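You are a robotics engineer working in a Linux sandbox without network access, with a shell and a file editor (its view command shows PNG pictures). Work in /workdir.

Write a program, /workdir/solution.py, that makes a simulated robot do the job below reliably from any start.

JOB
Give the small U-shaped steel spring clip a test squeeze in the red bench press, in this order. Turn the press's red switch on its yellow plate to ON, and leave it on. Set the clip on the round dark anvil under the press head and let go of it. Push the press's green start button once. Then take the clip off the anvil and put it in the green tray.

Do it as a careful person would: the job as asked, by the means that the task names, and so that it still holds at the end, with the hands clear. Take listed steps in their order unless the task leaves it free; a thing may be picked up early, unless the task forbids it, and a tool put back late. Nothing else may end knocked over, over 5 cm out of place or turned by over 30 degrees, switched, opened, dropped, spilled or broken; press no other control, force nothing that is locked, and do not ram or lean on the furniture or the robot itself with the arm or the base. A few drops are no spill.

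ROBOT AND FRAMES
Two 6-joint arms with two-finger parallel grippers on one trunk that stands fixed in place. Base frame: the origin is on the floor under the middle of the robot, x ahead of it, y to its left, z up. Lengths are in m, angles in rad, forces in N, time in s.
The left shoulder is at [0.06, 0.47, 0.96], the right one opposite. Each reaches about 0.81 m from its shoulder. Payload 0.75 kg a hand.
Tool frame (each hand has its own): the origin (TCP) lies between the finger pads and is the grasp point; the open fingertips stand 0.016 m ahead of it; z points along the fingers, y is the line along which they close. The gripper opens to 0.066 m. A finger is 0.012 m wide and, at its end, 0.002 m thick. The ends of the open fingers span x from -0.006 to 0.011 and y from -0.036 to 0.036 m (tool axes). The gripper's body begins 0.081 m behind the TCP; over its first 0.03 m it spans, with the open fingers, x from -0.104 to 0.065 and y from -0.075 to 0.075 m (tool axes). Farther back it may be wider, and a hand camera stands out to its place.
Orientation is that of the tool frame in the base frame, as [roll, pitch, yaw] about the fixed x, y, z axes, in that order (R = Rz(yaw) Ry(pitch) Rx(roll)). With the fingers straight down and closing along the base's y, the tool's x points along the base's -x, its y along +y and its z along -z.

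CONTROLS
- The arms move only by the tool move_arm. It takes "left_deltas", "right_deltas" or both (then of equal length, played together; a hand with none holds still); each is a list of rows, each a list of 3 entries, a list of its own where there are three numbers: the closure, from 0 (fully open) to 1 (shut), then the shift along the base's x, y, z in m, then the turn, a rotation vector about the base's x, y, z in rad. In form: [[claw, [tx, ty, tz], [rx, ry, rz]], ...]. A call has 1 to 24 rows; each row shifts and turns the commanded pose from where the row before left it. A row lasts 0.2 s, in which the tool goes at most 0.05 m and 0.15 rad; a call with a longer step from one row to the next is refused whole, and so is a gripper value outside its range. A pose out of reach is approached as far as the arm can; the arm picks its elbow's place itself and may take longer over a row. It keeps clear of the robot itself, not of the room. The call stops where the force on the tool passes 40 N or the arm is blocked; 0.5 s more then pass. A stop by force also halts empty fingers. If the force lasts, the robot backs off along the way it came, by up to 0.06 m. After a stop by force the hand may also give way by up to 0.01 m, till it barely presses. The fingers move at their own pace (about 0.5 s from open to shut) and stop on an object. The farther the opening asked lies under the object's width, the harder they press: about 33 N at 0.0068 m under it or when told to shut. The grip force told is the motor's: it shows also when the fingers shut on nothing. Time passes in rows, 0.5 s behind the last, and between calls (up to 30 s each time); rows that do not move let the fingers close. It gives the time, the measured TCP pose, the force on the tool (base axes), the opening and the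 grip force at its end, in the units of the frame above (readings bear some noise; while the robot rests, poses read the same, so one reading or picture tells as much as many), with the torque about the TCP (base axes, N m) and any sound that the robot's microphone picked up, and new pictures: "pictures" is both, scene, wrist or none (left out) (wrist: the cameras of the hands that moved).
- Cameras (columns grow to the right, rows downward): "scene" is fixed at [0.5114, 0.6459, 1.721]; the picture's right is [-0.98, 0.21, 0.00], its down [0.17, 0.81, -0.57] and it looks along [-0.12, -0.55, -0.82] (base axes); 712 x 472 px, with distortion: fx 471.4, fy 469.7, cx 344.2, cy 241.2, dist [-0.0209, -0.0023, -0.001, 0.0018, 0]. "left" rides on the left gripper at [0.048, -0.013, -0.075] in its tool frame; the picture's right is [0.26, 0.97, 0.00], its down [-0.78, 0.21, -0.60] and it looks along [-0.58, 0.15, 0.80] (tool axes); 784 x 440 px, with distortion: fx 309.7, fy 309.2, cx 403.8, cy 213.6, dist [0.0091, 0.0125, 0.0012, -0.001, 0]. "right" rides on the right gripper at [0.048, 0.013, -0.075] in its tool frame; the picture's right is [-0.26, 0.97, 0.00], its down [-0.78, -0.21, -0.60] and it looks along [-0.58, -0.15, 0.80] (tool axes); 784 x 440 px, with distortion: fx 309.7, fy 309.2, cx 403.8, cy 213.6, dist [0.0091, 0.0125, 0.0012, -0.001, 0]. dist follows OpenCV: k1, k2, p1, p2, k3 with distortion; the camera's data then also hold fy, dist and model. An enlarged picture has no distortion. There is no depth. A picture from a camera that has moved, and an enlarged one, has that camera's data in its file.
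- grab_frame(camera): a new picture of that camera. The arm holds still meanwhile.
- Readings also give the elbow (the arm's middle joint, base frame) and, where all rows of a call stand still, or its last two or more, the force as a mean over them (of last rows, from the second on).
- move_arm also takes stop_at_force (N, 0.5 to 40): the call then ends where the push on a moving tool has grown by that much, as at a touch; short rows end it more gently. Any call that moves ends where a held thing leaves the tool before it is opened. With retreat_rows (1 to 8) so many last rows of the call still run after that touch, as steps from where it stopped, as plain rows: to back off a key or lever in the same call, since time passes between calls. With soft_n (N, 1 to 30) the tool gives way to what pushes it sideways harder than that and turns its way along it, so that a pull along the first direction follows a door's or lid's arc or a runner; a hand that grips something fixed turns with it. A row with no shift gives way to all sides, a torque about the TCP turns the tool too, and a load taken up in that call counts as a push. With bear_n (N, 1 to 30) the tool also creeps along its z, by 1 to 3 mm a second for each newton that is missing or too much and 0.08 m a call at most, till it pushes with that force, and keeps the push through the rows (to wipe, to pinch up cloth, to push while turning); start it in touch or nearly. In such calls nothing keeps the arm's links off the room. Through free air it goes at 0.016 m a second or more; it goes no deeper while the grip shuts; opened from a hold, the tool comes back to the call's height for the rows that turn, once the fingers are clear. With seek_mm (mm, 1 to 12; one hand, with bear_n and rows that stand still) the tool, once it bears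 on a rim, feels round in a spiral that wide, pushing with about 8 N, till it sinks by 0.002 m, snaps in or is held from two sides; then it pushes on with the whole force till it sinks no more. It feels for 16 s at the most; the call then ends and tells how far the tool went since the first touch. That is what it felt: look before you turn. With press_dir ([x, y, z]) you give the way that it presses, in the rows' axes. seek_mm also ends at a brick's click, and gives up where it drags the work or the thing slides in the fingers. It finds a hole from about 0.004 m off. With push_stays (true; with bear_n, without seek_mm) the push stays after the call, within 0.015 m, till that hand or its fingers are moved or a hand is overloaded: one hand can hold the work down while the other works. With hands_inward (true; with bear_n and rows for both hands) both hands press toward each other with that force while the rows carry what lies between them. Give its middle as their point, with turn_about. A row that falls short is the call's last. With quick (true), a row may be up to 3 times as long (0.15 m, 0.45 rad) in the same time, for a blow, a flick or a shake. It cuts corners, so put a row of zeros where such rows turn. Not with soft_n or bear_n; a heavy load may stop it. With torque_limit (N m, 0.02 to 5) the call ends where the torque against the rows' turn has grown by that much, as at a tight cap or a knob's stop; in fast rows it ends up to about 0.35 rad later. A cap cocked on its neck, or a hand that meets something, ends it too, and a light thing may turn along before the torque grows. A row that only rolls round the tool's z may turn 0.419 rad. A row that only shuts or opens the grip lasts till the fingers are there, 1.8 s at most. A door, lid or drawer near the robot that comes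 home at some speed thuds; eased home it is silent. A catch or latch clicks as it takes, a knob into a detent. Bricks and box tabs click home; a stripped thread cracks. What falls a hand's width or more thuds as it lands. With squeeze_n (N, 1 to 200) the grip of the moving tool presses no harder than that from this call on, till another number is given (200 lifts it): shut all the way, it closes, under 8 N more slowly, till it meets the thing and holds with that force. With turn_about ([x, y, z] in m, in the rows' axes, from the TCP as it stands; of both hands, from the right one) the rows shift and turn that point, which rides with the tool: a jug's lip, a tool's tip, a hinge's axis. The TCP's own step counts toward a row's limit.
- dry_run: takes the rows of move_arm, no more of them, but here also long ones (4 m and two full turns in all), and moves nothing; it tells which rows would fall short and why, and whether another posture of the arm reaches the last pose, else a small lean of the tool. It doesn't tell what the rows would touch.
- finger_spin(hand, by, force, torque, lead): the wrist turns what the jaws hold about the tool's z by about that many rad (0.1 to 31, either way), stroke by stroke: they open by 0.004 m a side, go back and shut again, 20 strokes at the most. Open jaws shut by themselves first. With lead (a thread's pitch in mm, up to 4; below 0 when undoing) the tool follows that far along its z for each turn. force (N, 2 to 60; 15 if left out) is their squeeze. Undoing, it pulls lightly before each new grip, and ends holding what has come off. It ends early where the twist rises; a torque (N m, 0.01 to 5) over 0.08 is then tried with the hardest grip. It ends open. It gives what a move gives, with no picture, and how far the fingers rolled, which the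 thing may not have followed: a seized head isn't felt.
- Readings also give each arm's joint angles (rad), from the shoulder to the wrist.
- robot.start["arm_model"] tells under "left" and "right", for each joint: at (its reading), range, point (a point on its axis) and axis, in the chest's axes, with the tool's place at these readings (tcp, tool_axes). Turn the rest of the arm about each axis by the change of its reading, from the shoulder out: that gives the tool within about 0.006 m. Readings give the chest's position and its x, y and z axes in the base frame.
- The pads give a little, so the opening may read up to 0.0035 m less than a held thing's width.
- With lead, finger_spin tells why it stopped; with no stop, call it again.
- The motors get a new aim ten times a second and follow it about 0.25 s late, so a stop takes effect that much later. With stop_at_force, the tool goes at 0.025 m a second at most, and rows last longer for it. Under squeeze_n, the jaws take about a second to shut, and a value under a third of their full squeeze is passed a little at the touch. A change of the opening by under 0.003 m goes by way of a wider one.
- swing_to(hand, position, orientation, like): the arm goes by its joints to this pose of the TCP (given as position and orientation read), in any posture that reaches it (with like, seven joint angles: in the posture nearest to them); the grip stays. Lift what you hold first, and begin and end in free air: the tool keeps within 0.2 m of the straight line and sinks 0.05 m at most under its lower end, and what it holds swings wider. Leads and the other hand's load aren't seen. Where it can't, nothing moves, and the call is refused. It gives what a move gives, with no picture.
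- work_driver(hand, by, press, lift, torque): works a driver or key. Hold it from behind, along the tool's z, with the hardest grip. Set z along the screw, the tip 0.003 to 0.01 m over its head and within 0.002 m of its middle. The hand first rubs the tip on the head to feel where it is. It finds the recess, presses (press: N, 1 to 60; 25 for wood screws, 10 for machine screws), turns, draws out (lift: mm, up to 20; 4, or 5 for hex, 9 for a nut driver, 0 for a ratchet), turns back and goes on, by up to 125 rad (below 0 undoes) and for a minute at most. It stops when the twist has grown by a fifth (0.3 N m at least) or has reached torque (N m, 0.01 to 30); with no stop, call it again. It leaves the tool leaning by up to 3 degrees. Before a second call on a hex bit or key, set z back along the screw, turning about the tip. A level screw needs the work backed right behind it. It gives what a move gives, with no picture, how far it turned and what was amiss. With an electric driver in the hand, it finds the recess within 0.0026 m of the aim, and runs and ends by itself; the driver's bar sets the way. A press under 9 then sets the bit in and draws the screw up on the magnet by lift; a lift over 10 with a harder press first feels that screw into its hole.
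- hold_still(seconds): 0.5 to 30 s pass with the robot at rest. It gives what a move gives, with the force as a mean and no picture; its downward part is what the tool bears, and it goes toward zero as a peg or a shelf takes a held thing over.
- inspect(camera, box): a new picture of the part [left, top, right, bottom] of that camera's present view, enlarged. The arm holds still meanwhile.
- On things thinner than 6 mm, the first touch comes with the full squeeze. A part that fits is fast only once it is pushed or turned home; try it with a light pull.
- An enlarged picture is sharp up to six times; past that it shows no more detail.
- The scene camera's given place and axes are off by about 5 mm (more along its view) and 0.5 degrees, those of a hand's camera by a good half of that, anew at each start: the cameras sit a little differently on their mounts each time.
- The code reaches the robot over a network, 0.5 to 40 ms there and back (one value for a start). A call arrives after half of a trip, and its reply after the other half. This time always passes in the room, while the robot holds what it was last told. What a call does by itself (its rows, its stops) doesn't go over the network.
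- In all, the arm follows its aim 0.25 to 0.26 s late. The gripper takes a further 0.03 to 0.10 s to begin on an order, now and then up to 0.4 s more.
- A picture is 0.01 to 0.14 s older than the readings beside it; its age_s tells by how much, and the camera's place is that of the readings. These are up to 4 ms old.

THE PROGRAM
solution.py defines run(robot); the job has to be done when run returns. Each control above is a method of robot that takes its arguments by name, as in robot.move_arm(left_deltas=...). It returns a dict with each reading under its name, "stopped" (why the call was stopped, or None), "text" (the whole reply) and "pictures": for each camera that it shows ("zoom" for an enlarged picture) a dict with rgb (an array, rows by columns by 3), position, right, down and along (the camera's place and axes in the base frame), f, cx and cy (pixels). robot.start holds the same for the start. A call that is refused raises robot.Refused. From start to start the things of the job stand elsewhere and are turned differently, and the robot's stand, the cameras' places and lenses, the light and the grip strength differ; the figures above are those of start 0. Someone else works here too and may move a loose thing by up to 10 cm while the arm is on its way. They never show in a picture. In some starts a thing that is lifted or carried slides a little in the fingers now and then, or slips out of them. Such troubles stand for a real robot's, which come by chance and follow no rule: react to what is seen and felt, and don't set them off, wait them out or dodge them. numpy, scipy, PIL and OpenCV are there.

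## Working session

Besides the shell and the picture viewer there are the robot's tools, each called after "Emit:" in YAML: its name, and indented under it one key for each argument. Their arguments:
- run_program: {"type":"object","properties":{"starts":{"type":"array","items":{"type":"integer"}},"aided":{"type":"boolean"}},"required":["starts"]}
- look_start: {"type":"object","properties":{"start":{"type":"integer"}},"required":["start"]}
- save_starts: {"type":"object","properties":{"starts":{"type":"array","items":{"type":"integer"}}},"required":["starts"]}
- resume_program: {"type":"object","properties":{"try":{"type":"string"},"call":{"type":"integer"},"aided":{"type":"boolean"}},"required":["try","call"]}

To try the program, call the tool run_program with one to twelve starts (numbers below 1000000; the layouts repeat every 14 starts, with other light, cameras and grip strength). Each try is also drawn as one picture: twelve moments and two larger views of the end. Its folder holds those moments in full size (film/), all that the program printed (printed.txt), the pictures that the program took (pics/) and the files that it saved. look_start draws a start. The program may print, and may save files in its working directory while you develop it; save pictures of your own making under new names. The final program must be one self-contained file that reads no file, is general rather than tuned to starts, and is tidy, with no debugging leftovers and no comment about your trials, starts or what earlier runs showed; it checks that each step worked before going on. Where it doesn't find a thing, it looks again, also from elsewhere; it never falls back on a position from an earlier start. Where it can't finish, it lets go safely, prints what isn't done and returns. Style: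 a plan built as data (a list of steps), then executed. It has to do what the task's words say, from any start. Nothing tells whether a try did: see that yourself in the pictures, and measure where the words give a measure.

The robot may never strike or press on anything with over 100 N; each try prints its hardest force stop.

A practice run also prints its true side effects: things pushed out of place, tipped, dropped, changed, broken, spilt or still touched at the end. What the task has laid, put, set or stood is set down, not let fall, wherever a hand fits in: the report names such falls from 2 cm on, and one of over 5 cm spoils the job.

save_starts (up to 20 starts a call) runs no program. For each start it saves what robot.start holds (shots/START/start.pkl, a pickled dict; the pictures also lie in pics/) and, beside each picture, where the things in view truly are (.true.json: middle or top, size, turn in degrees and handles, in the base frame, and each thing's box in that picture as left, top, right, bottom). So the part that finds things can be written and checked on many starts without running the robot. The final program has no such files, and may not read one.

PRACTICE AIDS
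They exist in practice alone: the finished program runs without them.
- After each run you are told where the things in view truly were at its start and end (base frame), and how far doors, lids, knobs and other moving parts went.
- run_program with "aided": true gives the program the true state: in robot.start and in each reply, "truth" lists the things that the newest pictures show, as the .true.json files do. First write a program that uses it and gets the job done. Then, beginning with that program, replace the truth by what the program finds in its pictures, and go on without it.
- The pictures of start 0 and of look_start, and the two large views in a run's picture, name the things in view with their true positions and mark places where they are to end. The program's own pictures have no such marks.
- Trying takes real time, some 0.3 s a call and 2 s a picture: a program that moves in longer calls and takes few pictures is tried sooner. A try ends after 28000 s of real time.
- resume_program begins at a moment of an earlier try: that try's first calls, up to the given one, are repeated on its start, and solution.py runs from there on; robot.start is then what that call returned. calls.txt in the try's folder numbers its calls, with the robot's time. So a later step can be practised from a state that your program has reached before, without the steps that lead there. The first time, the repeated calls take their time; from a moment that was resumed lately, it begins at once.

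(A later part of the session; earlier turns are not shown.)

```bash
cd /workdir; cat dev/v.py | head -250; cat dev/fit4.py; cat dev/mont.py; cat dev/x.py
```

```text
import itertools, cv2, numpy as np
from scipy.spatial import ConvexHull
from k import pose, rotv, logr, inv, Rot
def apply(T,P): return np.asarray(P)@T[:3,:3].T+T[:3,3]
def twist(x): return pose(rotv(x[3:6]),x[:3])
def unit(v): return v/np.linalg.norm(v,axis=-1,keepdims=True)
GREY,RED,YELLOW,GREEN,HAND=range(5)
CHROMA=np.array([[0,0],[1,.05],[.3,1.2],[-.9,.6],[0,0]])
class Solid:
    def __init__(s,points,colour=GREY):
        s.points=np.asarray(points,float); s.colour=colour
        h=ConvexHull(s.points); eq=h.equations
        s.planes=eq[np.unique(eq.round(6)+0.0,axis=0,return_index=True)[1]]
        e=[(i,j,*(set(h.simplices[i])&set(h.simplices[j]))) for i,nb in enumerate(h.neighbors) for j in nb if i<j and eq[i,:3]@eq[j,:3]<0.9999]
        e=np.array(e); s.faces=eq[e[:,:2]]; s.edges=s.points[e[:,2:]]
def box(lo,hi,bevel=0):
    lo,hi=np.minimum(lo,hi),np.maximum(lo,hi); c=(lo+hi)/2; h=(hi-lo)/2
    S=np.array(list(itertools.product((-1,1),repeat=3)))
    if not bevel: return c+S*h
    return np.vstack([c+S*(h-bevel*(1-e)) for e in np.eye(3)])
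def disc(centre,axis,*rings,n=24):
    a=np.arange(n)*2*np.pi/n
    return np.vstack([np.roll(np.c_[np.full(n,h),r*np.cos(a),r*np.sin(a)],axis,1) for h,r in rings])+centre
def first_hit(solids,eye,dirs,best=None):
    t=np.full(len(dirs),np.inf); idx=np.full(len(dirs),-1)
    for i,s in enumerate(solids):
        den=dirs@s.planes[:,:3].T; num=-(s.planes[:,:3]@eye+s.planes[:,3])
        with np.errstate(divide='ignore',invalid='ignore'): r=num/den
        a=np.where(den<0,r,0).max(1); b=np.where(den>0,r,np.inf).min(1)
        m=(a<b)&(a<t); t[m]=a[m]; idx[m]=i
    return t,idx
class View:
    def __init__(s,p):
        s.K=np.array([[p['f'],0,p['cx']],[0,p.get('fy',p['f']),p['cy']],[0,0,1.]])
        rgb=np.ascontiguousarray(p['rgb']); s.h,s.w=rgb.shape[:2]
        if p.get('dist') is not None:
            rgb=cv2.remap(rgb,*cv2.initUndistortRectifyMap(s.K,np.asarray(p['dist'],float),None,s.K,(s.w,s.h),cv2.CV_32FC1),cv2.INTER_CUBIC,borderMode=cv2.BORDER_REPLICATE)
        s.rgb=rgb; s.f=p['f']
        s.pose=pose(Rot.from_matrix(np.array([p['right'],p['down'],p['along']]).T).as_matrix(),p['position'])
        g=cv2.GaussianBlur(rgb.astype(np.float32),(0,0),0.8)
        s.chroma=np.dstack([g[...,0]-g[...,1],g[...,1]-g[...,2]]); s.grey=g.mean(2)
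        s.hidden=np.zeros((s.h,s.w),np.uint8)
    def pixels(s,Q): return Q[...,:2]/np.maximum(Q[...,2:],1e-3)*s.K[[0,1],[0,1]]+s.K[:2,2]
    def sample(s,img,uv): 
        uv=uv.astype(np.float32); return cv2.remap(img,uv[...,0],uv[...,1],cv2.INTER_LINEAR,borderMode=cv2.BORDER_REPLICATE)
    def shows(s,uv,m=3):
        ok=(uv>=m).all(-1)&(uv<[s.w-1-m,s.h-1-m]).all(-1); i=np.where(ok[...,None],uv,0).round().astype(int)
        return ok&(s.hidden[i[...,1],i[...,0]]==0)
def outline(solids,T,view,gap=5):
    eye=inv(T)[:3,3]; P=[];D=[];own=[];O=[]
    for i,s in enumerate(solids):
        front=s.faces[...,:3]@eye+s.faces[...,3]>0
        for (a,b) in s.edges[front[:,0]!=front[:,1]]:
            n=int(np.clip(np.linalg.norm(b-a)*view.f/np.linalg.norm((a+b)/2-eye)/gap+0.7,0,60))
            m=unit(np.cross(b-a,a-eye)); m*=np.sign(m@(a-s.points.mean(0)))
            for t in (np.arange(n)+.5)/max(n,1): P.append(a+(b-a)*t); D.append(unit(b-a)); own.append(i); O.append(m)
    P,D,own,O=map(np.array,(P,D,own,O))
    Q=apply(T,P); ok=(Q[:,2]>0.02)&view.shows(view.pixels(Q)); P,D,own,O=P[ok],D[ok],own[ok],O[ok]
    px=np.linalg.norm(P-eye,axis=1,keepdims=True)/view.f
    col=np.array([s.colour for s in solids]+[GREY])
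    i0=first_hit(solids,eye,P-0.2*px*O-eye)[1]
    ci=col[first_hit(solids,eye,P-2.5*px*O-eye)[1]]; co=col[first_hit(solids,eye,P+2.5*px*O-eye)[1]]; c1=col[first_hit(solids,eye,P+0.3*px*O-eye)[1]]
    ok=(i0==own)&(ci==col[own])&(co!=ci)&(c1==co)
    uv=view.pixels(apply(T,P)); t=unit(view.pixels(apply(T,P+1e-4*D))-uv); n=t[:,::-1]*[1,-1]
    n*=np.sign(((view.pixels(apply(T,P+1e-4*O))-uv)*n).sum(1))[:,None]
    return P[ok],uv[ok],n[ok],unit(CHROMA[ci]-CHROMA[co]+1e-9)[ok],own[ok]
def find_edges(view,uv,n,w,reach):
    k=np.arange(-reach-1,reach+2); pts=uv[:,None]+k[:,None]*n[:,None]
    prof=(view.sample(view.chroma,pts)*w[:,None]).sum(2); g=(prof[:,:-2]-prof[:,2:])/2
    g=g*view.shows(pts[:,1:-1],1)
    j=(g*np.exp(-0.5*(k[1:-1]/reach)**2))[:,1:-1].argmax(1)+1; r=np.arange(len(j))
    a,b,c=g[r,j-1],g[r,j],g[r,j+1]; ok=(b>5)&(b>=a)&(b>=c)&(a!=0)&(c!=0)
    off=k[1:-1][j]+np.clip(0.5*(a-c)/np.minimum(a-2*b+c,-1e-6),-.5,.5)
    return off,ok
def refine(view,solids,place,x,sigma,reaches=(14,10,7,5,4,3,3)):
    x=np.array(x,float); sigma=np.array(sigma,float)
    for reach in reaches:
        P,uv,n,w,own=outline(solids,place(x),view)
        if len(P)<10: return x,0,0,None
        off,ok=find_edges(view,uv,n,w,reach); tgt=uv+off[:,None]*n
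        f=lambda x:((view.pixels(apply(place(x),P))-tgt)*n).sum(1)
        for it in range(4):
            r=f(x); Jm=np.array([(f(x+1e-5*e)-r)/1e-5 for e in np.eye(len(x))]).T
            W=ok/(1+(r/(reach/4 if it else reach/2))**2)**2*0.25
            H=Jm.T@(W[:,None]*Jm)+np.diag(sigma**-2); x=x-np.linalg.solve(H,Jm.T@(W*r)+x/sigma**2)
    r=f(x); good=ok&(np.abs(r)<1.2)
    return x,good.mean(),good.sum(),(P,n,tgt,ok,own,r,H)
DIM=dict(xf=-0.1005,xb=0.26,hw=0.11,zt=-0.0195,ch=0.0085,ra=0.0397,px=-0.1014,pw=0.0397,pt=-0.021,pb=-0.099,tip=0.0558,rs=0.011,hx=-0.04,hh=0.04,hz=0.14,hzt=0.231,cx0=0.13,cx1=0.251,cw=0.04,cch=0.01,fx0=-0.079,fx1=0.261,fw=0.132,fz=-0.097,rb=0.0106,bx=-0.112,rk=0.018,kx=-0.1085,dy=-0.07,dz=-0.058,dw=0.031,dh=0.0145,dx=-0.104,rc=0.055,bt=0.005,bl=0.0185,bar=-0.132)
def press(angle=-45,**kw):
    d=type('D',(),{**DIM,**kw})
    bar=apply(pose(rotv([np.radians(angle),0,0]),[0,0.065,-0.06]),box([d.bar,-d.bt,-d.bl],[d.kx,d.bt,d.bl],0.002))
    return [Solid(box([d.xf,-d.hw,-0.1],[d.xb,d.hw,d.zt],d.ch),RED),
      Solid(disc([0,0,0],2,(d.zt,d.ra),(-0.001,d.ra),(0,d.ra-0.001),n=40)),
      Solid(box([d.px,0.065-d.pw,d.pb],[d.xf+0.001,0.065+d.pw,d.pt]),YELLOW),
      Solid(box([d.hx,-d.hh,d.hz],[d.cx0+0.01,d.hh,d.hzt],d.cch),RED),
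      Solid(box([d.cx0,-d.cw,d.zt],[d.cx1,d.cw,d.hzt],d.cch),RED),
      Solid(box([d.fx0,-d.fw,-0.1],[d.fx1,d.fw,d.fz]),RED),
      Solid(disc([0,0,0],2,(d.tip,0.005),(d.tip+0.013,d.rs),(d.hz,d.rs),n=16)),
      Solid(disc([0,-0.005,-0.067],0,(d.bx,d.rb-0.001),(d.bx+0.001,d.rb),(-0.104,d.rb),n=16),GREEN),
      Solid(disc([0,-0.005,-0.067],0,(-0.104,0.0125),(d.xf,0.0125),n=16)),
      Solid(disc([0,0.065,-0.06],0,(d.kx,d.rk),(d.px,d.rk)),RED),
      Solid(bar,RED),
      Solid(box([d.dx,d.dy-d.dw,d.dz-d.dh],[d.xf,d.dy+d.dw,d.dz+d.dh])),
      Solid(disc([0,0,0],2,(d.hzt,d.rc),(0.37,d.rc)))]
def hide_fingers(view):
    dark=(cv2.GaussianBlur(view.rgb.max(2),(0,0),1)<52).astype(np.uint8)
    dark=cv2.morphologyEx(dark,cv2.MORPH_OPEN,np.ones((7,7)))
    n,lab,st,_=cv2.connectedComponentsWithStats(dark)
    keep=[i for i in range(1,n) if st[i,4]>8000]
    view.hidden=cv2.dilate(np.isin(lab,keep).astype(np.uint8),np.ones((9,9)))
def classes(view):
    c=view.chroma/(view.grey[...,None]+15); a,b=c[...,0],c[...,1]
    return np.select([b>0.6,a>0.35,a<-0.3],[np.where(a<-0.3,GREEN,YELLOW),RED,GREEN],GREY)
def draw(view,solids,T,info=None,scale=1):
    im=cv2.resize(view.rgb,None,fx=scale,fy=scale)
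    P,uv,n,w,own=outline(solids,T,view,3)
    for u in uv: cv2.circle(im,tuple(((u+.5)*scale-.5).round().astype(int)),0 if scale==1 else 1,(0,255,255),-1)
    return im
def swivel(view,solids,T,span=0.14):
    """rotation of the camera under which the model's colours agree best with the picture"""
    uv=np.mgrid[-40:view.w+40:9,-40:view.h+40:9].reshape(2,-1).T
    rays=np.c_[(uv-view.K[:2,2])/view.f,np.ones(len(uv))]
    col=np.array([s.colour for s in solids]+[GREY])[first_hit(solids,inv(T)[:3,3],rays@T[:3,:3])[1]]
    seen=classes(view); share=np.bincount(col,minlength=5)+40.0
    w=share[col]**-0.5
    def score(v):
        p=view.pixels(rays@rotv(v).T); ok=view.shows(p); i=p[ok].round().astype(int); c=seen[i[:,1],i[:,0]]; m=col[ok]
        return (w[ok]*(m==c)*(m!=GREY)).sum()-(np.maximum(w[ok],share[c]**-0.5)*(m!=c)).sum()*0.7
    g=np.linspace(-span,span,13); best=max(([a,b,0] for a in g for b in g),key=score)
    for step in (span/6,span/12,span/24):
        for _ in range(2): best=max((best+step*np.array(d)*[.5,.5,1] for d in itertools.product((-1,0,1),repeat=3)),key=score)
    return best
FD=dict(t0=-0.002,t1=0.008,tz=0.0167,ti=0.0,to=0.0018,a0=-0.0165,a1=0.0165,ai=0.004,ao=0.016,bi=0.004,bo=0.02)
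def fingers(w,**kw):
    d=type('D',(),{**FD,**kw})
    P=np.array([[d.t0,d.ti,d.tz],[d.t0,d.to,d.tz],[d.t1,d.ti,d.tz],[d.t1,d.to,d.tz],[d.a0,d.ai,-.025],[d.a0,d.ao,-.025],[d.a1,d.bi,-.025],[d.a1,d.bo,-.025]])+[0,w/2,0]
    return [Solid(P*[1,s,1],HAND) for s in(1,-1)]
def hide_hand(view,T,w):
    m=np.zeros((view.h,view.w),np.uint8)
    P=np.vstack([box([-.006,0,.017],[.01,.003,.016]),box([-.028,.003,-.035],[.032,.027,-.05]),box([-.02,.008,-.06],[.02,.03,-.062])])+[0,w/2,0]
    for s in(1,-1): cv2.fillConvexPoly(m,cv2.convexHull(view.pixels(apply(T,P*[1,s,1])).round().astype(np.int32)),1)
    view.hidden=cv2.dilate(m,np.ones((15,15)))

def finger_edges(view,uv,n,w,reach,P):
    k=np.arange(-reach-1,reach+2); pts=uv[:,None]+k[:,None]*n[:,None]
    prof=view.sample(view.grey,pts); g=(prof[:,2:]-prof[:,:-2])/2
    g=g*(prof[:,:-2]<110)
    j=(g*np.exp(-0.5*(k[1:-1]/reach)**2))[:,1:-1].argmax(1)+1; r=np.arange(len(j))
    a,b,c=g[r,j-1],g[r,j],g[r,j+1]; ok=(b>8)&(b>=a)&(b>=c)&(P[:,2]>-0.0245)
    return k[1:-1][j]+np.clip(0.5*(a-c)/np.minimum(a-2*b+c,-1e-6),-.5,.5),ok
import sys,pickle,time; sys.path.insert(0,'/workdir/dev')
from v import *; from k import *
np.set_printoptions(precision=1,suppress=True,linewidth=170)
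M=press()
def mount(views,T0):
    v=views[0]; g=v.grey; v.grey=np.percentile([u.grey for u in views],75,axis=0).astype(np.float32); hid=v.hidden; v.hidden=hid*0
    x=np.zeros(6); sig=np.array([.002]*3+[.004]*3); F=fingers(0.066)
    for reach in (25,20,15,10,8,6,5,4,4,3,3,3):
        P,uv,n,w,own=outline(F,twist(x)@T0,v); o,ok=finger_edges(v,uv,n,w,reach,P); tgt=uv+o[:,None]*n
        f=lambda x:((v.pixels(apply(twist(x)@T0,P))-tgt)*n).sum(1)
        r=f(x); B=np.array([(f(x+1e-5*k)-r)/1e-5 for k in np.eye(6)]).T; W=ok/(1+(r/(reach/2.5))**2)**2*0.1
        x=x-np.linalg.solve(B.T@(W[:,None]*B)+np.diag(sig**-2.),B.T@(W*r)+x/sig**2)
    v.grey=g; v.hidden=hid; print('mount',x*1000,(ok&(abs(r)<1)).mean()); return twist(x)@T0
data={}
for run in sys.argv[1:]:
    log=pickle.load(open(f'runs/{run}/log.pkl','rb')); a=[t for t in log[0][3]['truth'] if t['name']=='rivet anvil'][0]['top']
    fits=pickle.load(open(f'runs/{run}/fit.pkl','rb'))
    for hand in('right','left'):
        K=Kin(log[0][3],hand); fs=[f for f in fits if f[1]==hand]; vs=[View(log[f[0]][3]['pictures'][hand]) for f in fs]
        Tct=mount(vs,inv(vs[0].pose)@read(log[fs[0][0]][3],hand)); D=[]
        for (i,h,T1,_,_),v in zip(fs,vs):
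            r=log[i][3]; hide_hand(v,Tct,0.066)
            x,sh,n,info=refine(v,M,lambda x:twist(x)@T1,np.zeros(6),[.012]*3+[.04]*3)
            Tt=pose(None,a)@inv(twist(x)@T1)@Tct; Tr=read(r,h); q=np.array(r[h+'_joint angles'])[J]; q0=K.ik(Tr,q); qt=K.ik(Tt,q0); qc=K.ik(log[i][2],q0)
            D.append(dict(Tt=Tt,Tr=Tr,q=q0,qc=qc,sh=sh,H=info[-1],Tct=Tct,f=r[h+'_ft_force'],t=r[h+'_ft_torque']))
            if run!=sys.argv[3]: print(i,'%.2f'%sh,n,'dp',(Tt[:3,3]-Tr[:3,3])*1000,'rot',np.degrees(logr(Tt[:3,:3]@Tr[:3,:3].T)),'dq',np.degrees(qt-q0),'q',np.degrees(q0).round().astype(int),'lag',np.degrees(q0-qc))
        data[run,hand]=(K,D)
pickle.dump(data,open('dev/cal.pkl','wb'))
import sys; from PIL import Image
cols=int(sys.argv[1]); sc=float(sys.argv[2]); ims=[Image.open(f).convert('RGB') for f in sys.argv[3:]]
w=int(max(i.size[0] for i in ims)*sc);h=int(max(i.size[1] for i in ims)*sc)
M=Image.new('RGB',(w*cols,h*((len(ims)+cols-1)//cols)))
for k,i in enumerate(ims): M.paste(i.resize((int(i.size[0]*sc),int(i.size[1]*sc)),Image.LANCZOS),((k%cols)*w,(k//cols)*h))
M.save('/tmp/v.png')
from k import *
class X:
    def __init__(s,robot):
        s.r=robot; s.last=robot.start; s.K={h:Kin(robot.start,h) for h in('left','right')}
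        s.cmd={h:read(robot.start,h) for h in s.K}; s.claw={h:0. for h in s.K}; s.log=[('start',None,None,robot.start)]
    def q(s,h): return np.array(s.last[h+'_joint angles'])[J]
    def rows(s,h,Ts,claw=None,tag='',**kw):
        if claw is not None: s.claw[h]=claw
        rows=[]
        for T in Ts:
            C=s.cmd[h]; rows.append([s.claw[h],(T[:3,3]-C[:3,3]).tolist(),logr(T[:3,:3]@C[:3,:3].T).tolist()]); s.cmd[h]=T
        pic=kw.pop('pictures',None)
        for i in range(0,len(rows),24):
            k=dict(kw)
            if pic and i+24>=len(rows): k['pictures']=pic
            s.last=s.r.move_arm(**{h+'_deltas':rows[i:i+24]},**k)
            if s.last['stopped']: print('STOP',tag,s.last['stopped']); break
        s.log.append((tag,h,s.cmd[h].copy(),s.last)); return s.last
    def joint(s,h,G,seed=None,step=0.04,**kw):
        K=s.K[h]; q0=K.ik(s.cmd[h],s.q(h)); q1=K.ik(G,q0 if seed is None else seed)
        if q1 is None: print('noik',kw.get('tag')); return
        Ts=[K.fk(q0+(q1-q0)*t) for t in np.linspace(0,1,41)]
        m=max(max(np.linalg.norm(a[:3,3]-b[:3,3])/step,np.linalg.norm(logr(a[:3,:3]@b[:3,:3].T))/0.14) for a,b in zip(Ts,Ts[1:]))
        n=int(np.ceil(m*40*1.05))+1
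        return s.rows(h,[K.fk(q0+(q1-q0)*t) for t in np.linspace(0,1,n+1)[1:]],**kw)
    def line(s,h,G,step=0.04,**kw):
        C=s.cmd[h]; w=logr(G[:3,:3]@C[:3,:3].T); d=G[:3,3]-C[:3,3]
        n=max(1,int(np.ceil(max(np.linalg.norm(d)/step,np.linalg.norm(w)/0.14))))
        return s.rows(h,[pose(rotv(w*t)@C[:3,:3],C[:3,3]+d*t) for t in np.linspace(0,1,n+1)[1:]],**kw)
    def err(s,h):
        T=read(s.last,h); C=s.cmd[h]
        return ((T[:3,3]-C[:3,3])*1000).round(1).tolist(),np.degrees(logr(T[:3,:3]@C[:3,:3].T)).round(1).tolist(),s.last[h+'_ft_force']
    def zoom(s,cam,c,P,r,tag=''):
        d=np.array(P)-c['position']; z=d@c['along']; u=np.array([c['cx']+c['f']*(d@c['right'])/z, c['cy']+c['f']*(d@c['down'])/z]); h=r*c['f']/z
        H,W=c['rgb'].shape[:2]
        o=s.r.inspect(camera=cam,box=[int(max(0,u[0]-h)),int(max(0,u[1]-h)),int(min(W-1,u[0]+h)),int(min(H-1,u[1]+h))]); s.log.append((tag,cam,None,o)); return o
    def save(s): pickle.dump(s.log,open('log.pkl','wb'))
```

View /workdir/start0/pics/000_scene.png

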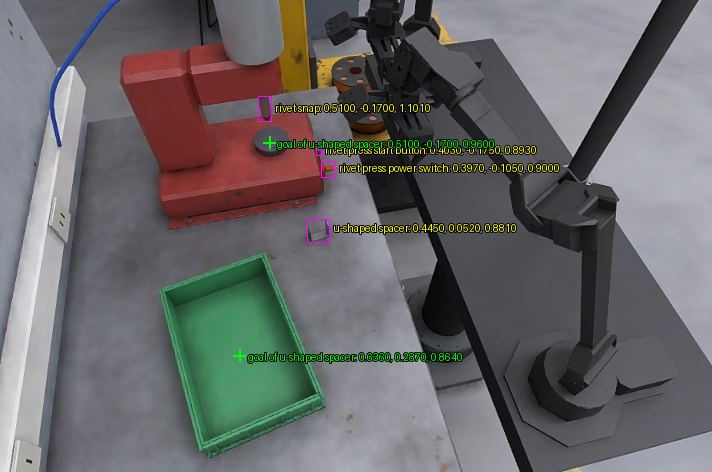

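```bash
cd /workdir; ls shots/0 shots/0/pics; python3 dev/mont.py 4 0.6 $(for i in $(seq 0 19); do ls shots/$i/pics/*scene.png; done); python3 - <<'E'
import json,glob
for i in range(20):
    t=json.load(open(glob.glob(f'shots/{i}/pics/*scene*.true.json')[0]))
    if i==0: print(t)
E
```

```text
shots/0:
pics
start.pkl

shots/0/pics:
000_left.json
000_left.png
000_left.true.json
000_right.json
000_right.png
000_right.true.json
000_scene.json
000_scene.png
000_scene.true.json
{'time_s': 0.0, 'things': [{'name': 'rivet press power switch', 'centre': [0.397, -0.105, 0.9], 'handles': [[0.388, -0.105, 0.9]], 'moves': 'turns', 'axis': [1.0, 0.0, 0.0], 'pivot': [0.41, -0.105, 0.9], 'now': 0.0, 'shut_open': [0.0, 90.0], 'box': [321, 161, 335, 177]}, {'name': 'u-shaped spacer', 'centre': [0.445, 0.052, 0.881], 'size': [0.018, 0.044, 0.042], 'yaw': 97.0, 'tilt': 0, 'foot_top_z': [0.86, 0.902], 'box': [307, 219, 329, 242]}, {'name': 'rivet anvil', 'top': [0.51, -0.17, 0.96], 'size': [0.15, 0.06], 'yaw': -90.0}, {'name': 'rivet press start button', 'centre': [0.403, -0.175, 0.893], 'handles': [[0.398, -0.175, 0.893]], 'moves': 'slides', 'axis': [1.0, 0.0, 0.0], 'now': -0.0, 'shut_open': [0.0, 0.004], 'box': [316, 145, 321, 155]}, {'name': 'kit tray', 'top': [0.636, 0.287, 0.864], 'size': [0.284, 0.184], 'yaw': 101.0}, {'name': 'rivet snap', 'centre': [0.51, -0.17, 1.101], 'moves': 'slides', 'axis': [0.0, 0.0, -1.0], 'now': 0.0, 'shut_open': [0.0, 0.054], 'box': [258, 96, 271, 121]}]}
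```

View /tmp/v.png

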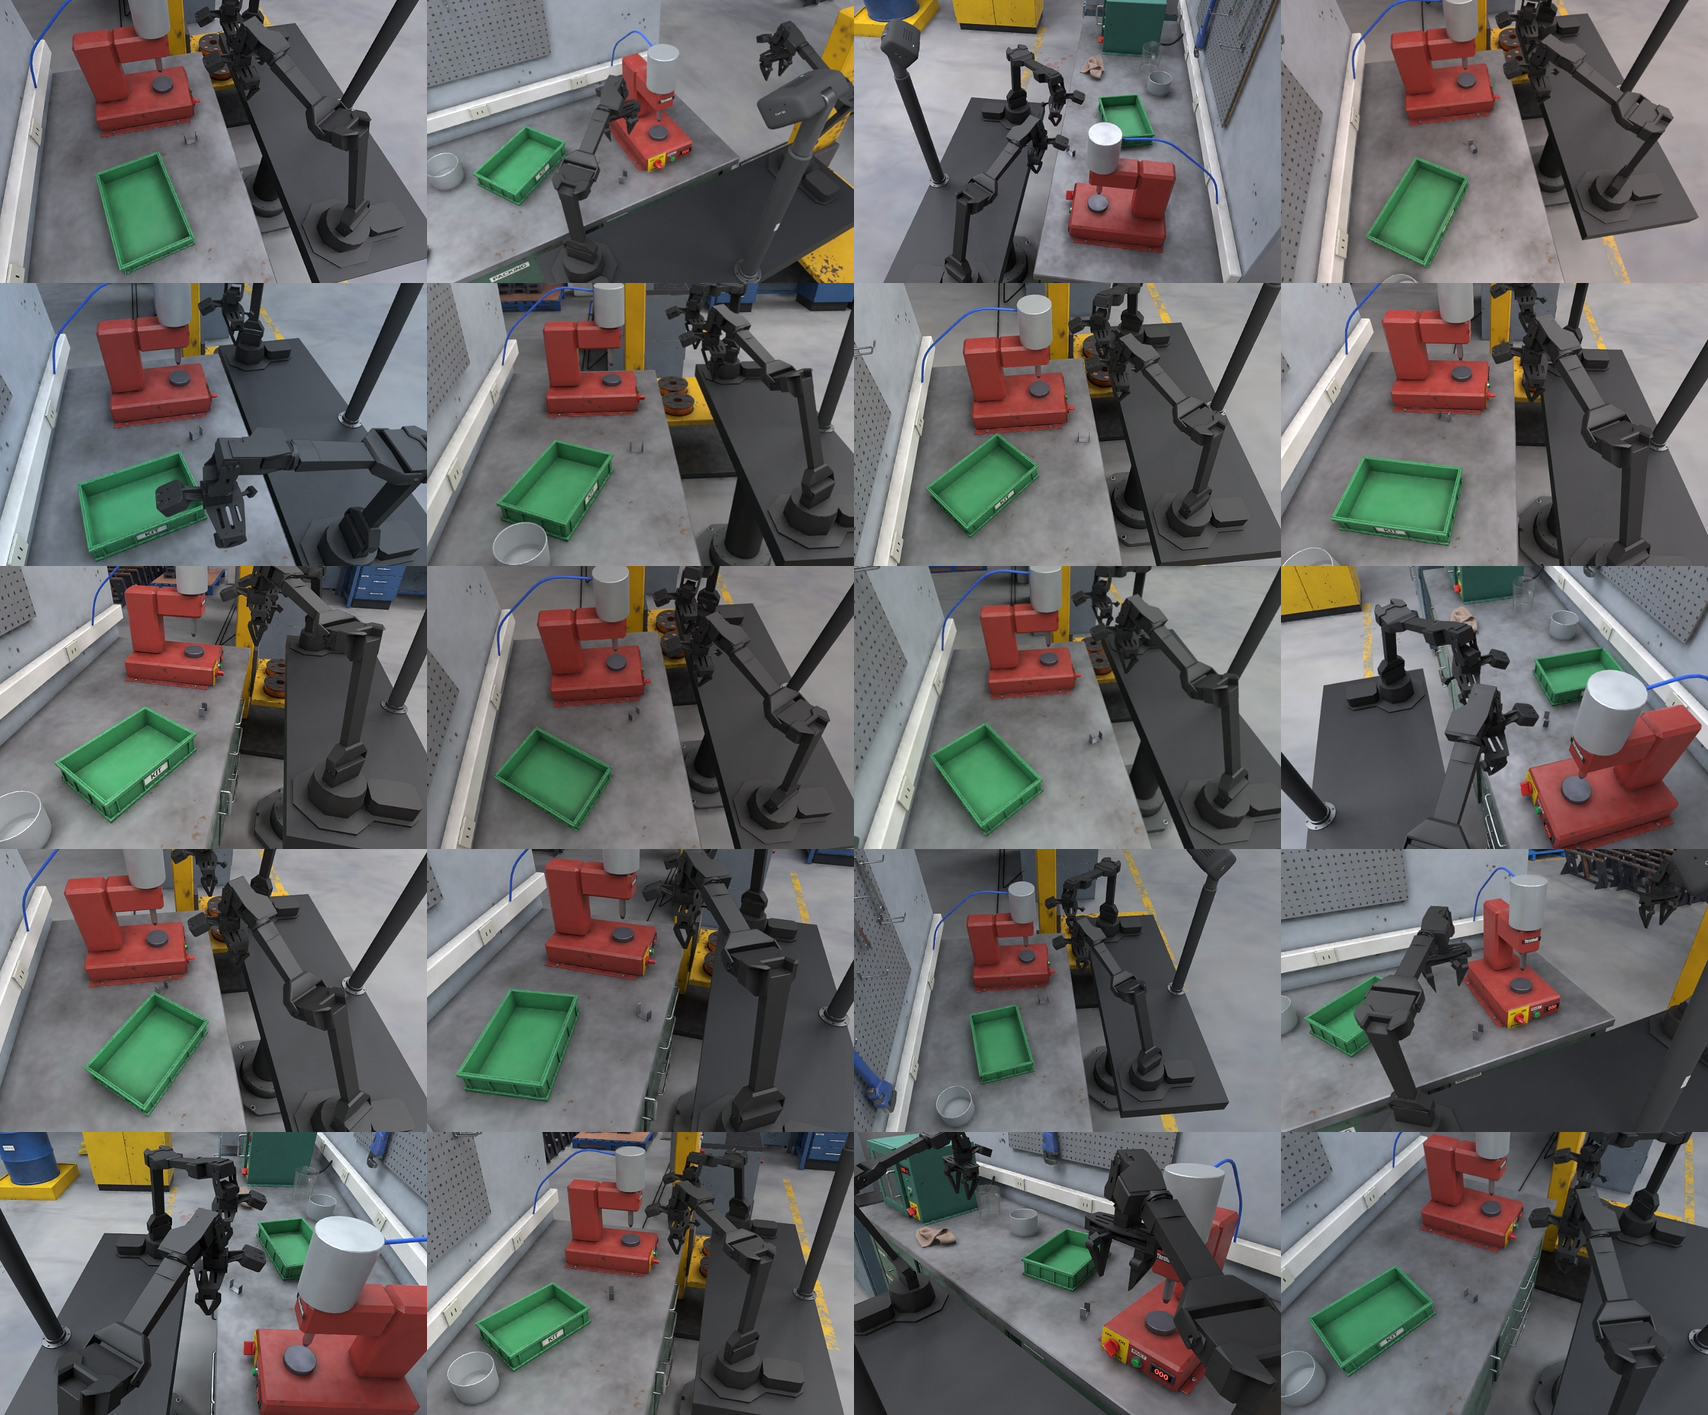

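```bash
cd /workdir; python3 - <<'E'
import pickle,numpy as np
from PIL import Image
o=pickle.load(open('runs/003_start8/out.pkl','rb'))
print(type(o), len(o))
def desc(x,d=0):
    if isinstance(x,dict):
        return {k:(desc(v,d+1) if k in('pictures','zoom','scene') else (getattr(v,'shape',None) or (v if d>0 else '.'))) for k,v in x.items()}
    return x
it=o.items() if isinstance(o,dict) else enumerate(o)
for k,v in list(it)[:3]:
    print(k,str(desc(v))[:1500]);print()
E
ls runs/003_start8 runs/003_start8/pics runs/006_start3; cat runs/003_start8/calls.txt
```

```text
<class 'list'> 4
0 {'stopped': '.', 'text': '.', '2.17 times; it has an f, cx and cy of its own': '.', 'truth': '.', 'pictures': {'zoom': {'position': (3,), 'right': (3,), 'down': (3,), 'along': (3,), 'f': 1116.3, 'cx': 453.4, 'cy': 529.4, 'age_s': 0.089, 'rgb': (475, 712, 3)}}}

1 {'stopped': '.', 'text': '.', '4.33 times; it has an f, cx and cy of its own': '.', 'truth': '.', 'pictures': {'zoom': {'position': (3,), 'right': (3,), 'down': (3,), 'along': (3,), 'f': 2223.9, 'cx': 368.2, 'cy': 692.7, 'age_s': 0.063, 'rgb': (475, 712, 3)}}}

2 {'stopped': '.', 'text': '.', '4.82 times; it has an f, cx and cy of its own': '.', 'truth': '.', 'pictures': {'zoom': {'position': (3,), 'right': (3,), 'down': (3,), 'along': (3,), 'f': 2475.5, 'cx': 398.0, 'cy': 267.1, 'age_s': 0.113, 'rgb': (475, 712, 3)}}}

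runs/003_start8:
calls.txt
film
film.png
out.pkl
pics
printed.txt
solution.py

runs/003_start8/pics:
000_left.json
000_left.png
000_right.json
000_right.png
000_scene.json
000_scene.png
001_zoom.json
001_zoom.png
002_zoom.json
002_zoom.png
003_zoom.json
003_zoom.png
004_zoom.json
004_zoom.png

runs/006_start3:
calls.txt
film
film.png
log.pkl
pics
printed.txt
solution.py
1 0.1 s inspect
2 0.1 s inspect
3 0.2 s inspect
4 0.2 s inspect
```

```bash
cd /workdir; cat runs/003_start8/pics/000_scene.json; echo; cat runs/003_start8/pics/002_zoom.json; echo; cat runs/003_start8/solution.py | head -40; python3 dev/mont.py 4 0.6 runs/003_start8/pics/00[1-4]_zoom.png runs/003_start16/pics/00[1-4]_zoom.png runs/003_start18/pics/00[1-4]_zoom.png runs/002_start15/pics/00[1-4]_zoom.png
```

```text
{"position": [0.2683, 1.0374, 1.4942], "right": [-0.9779, -0.209, 0.0], "down": [-0.125, 0.5848, -0.8015], "along": [0.1675, -0.7838, -0.598], "f": 513.7, "cx": 344.2, "cy": 241.2, "fy": 511.8, "dist": [-0.0209, -0.0023, -0.001, 0.0018, 0], "model": "radial", "age_s": 0.065}
{"position": [0.2683, 1.0374, 1.4942], "right": [-0.9779, -0.209, 0.0], "down": [-0.125, 0.5848, -0.8015], "along": [0.1675, -0.7838, -0.598], "f": 2223.9, "cx": 368.2, "cy": 692.7, "age_s": 0.063}
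import numpy as np, pickle, os, time
def proj(c,P):
    d=np.array(P)-c['position']; z=d@c['along']
    return np.array([c['cx']+c['f']*(d@c['right'])/z, c['cy']+c['f']*(d@c['down'])/z]), z
def run(robot):
    s=robot.start
    T={t['name']:t for t in s['truth']} if isinstance(s['truth'],list) else s['truth']
    c=s['pictures']['scene']
    a=np.array(T['rivet anvil']['top'])
    out=[]
    for P,r in ((a+[0.05,0,0.07],0.26),(a+[-0.05,0,0.0],0.13),(T['u-shaped spacer']['centre'],0.1),(np.array(s['left_position'])+[0,0,0.09],0.15)):
        u,z=proj(c,P); h=r*c['f']/z
        box=[int(max(0,u[0]-h)),int(max(0,u[1]-h)),int(min(711,u[0]+h)),int(min(471,u[1]+h))]
        t=time.time()
        z=robot.inspect(camera='scene',box=box)
        out.append(z)
    pickle.dump(out,open('out.pkl','wb'))
```

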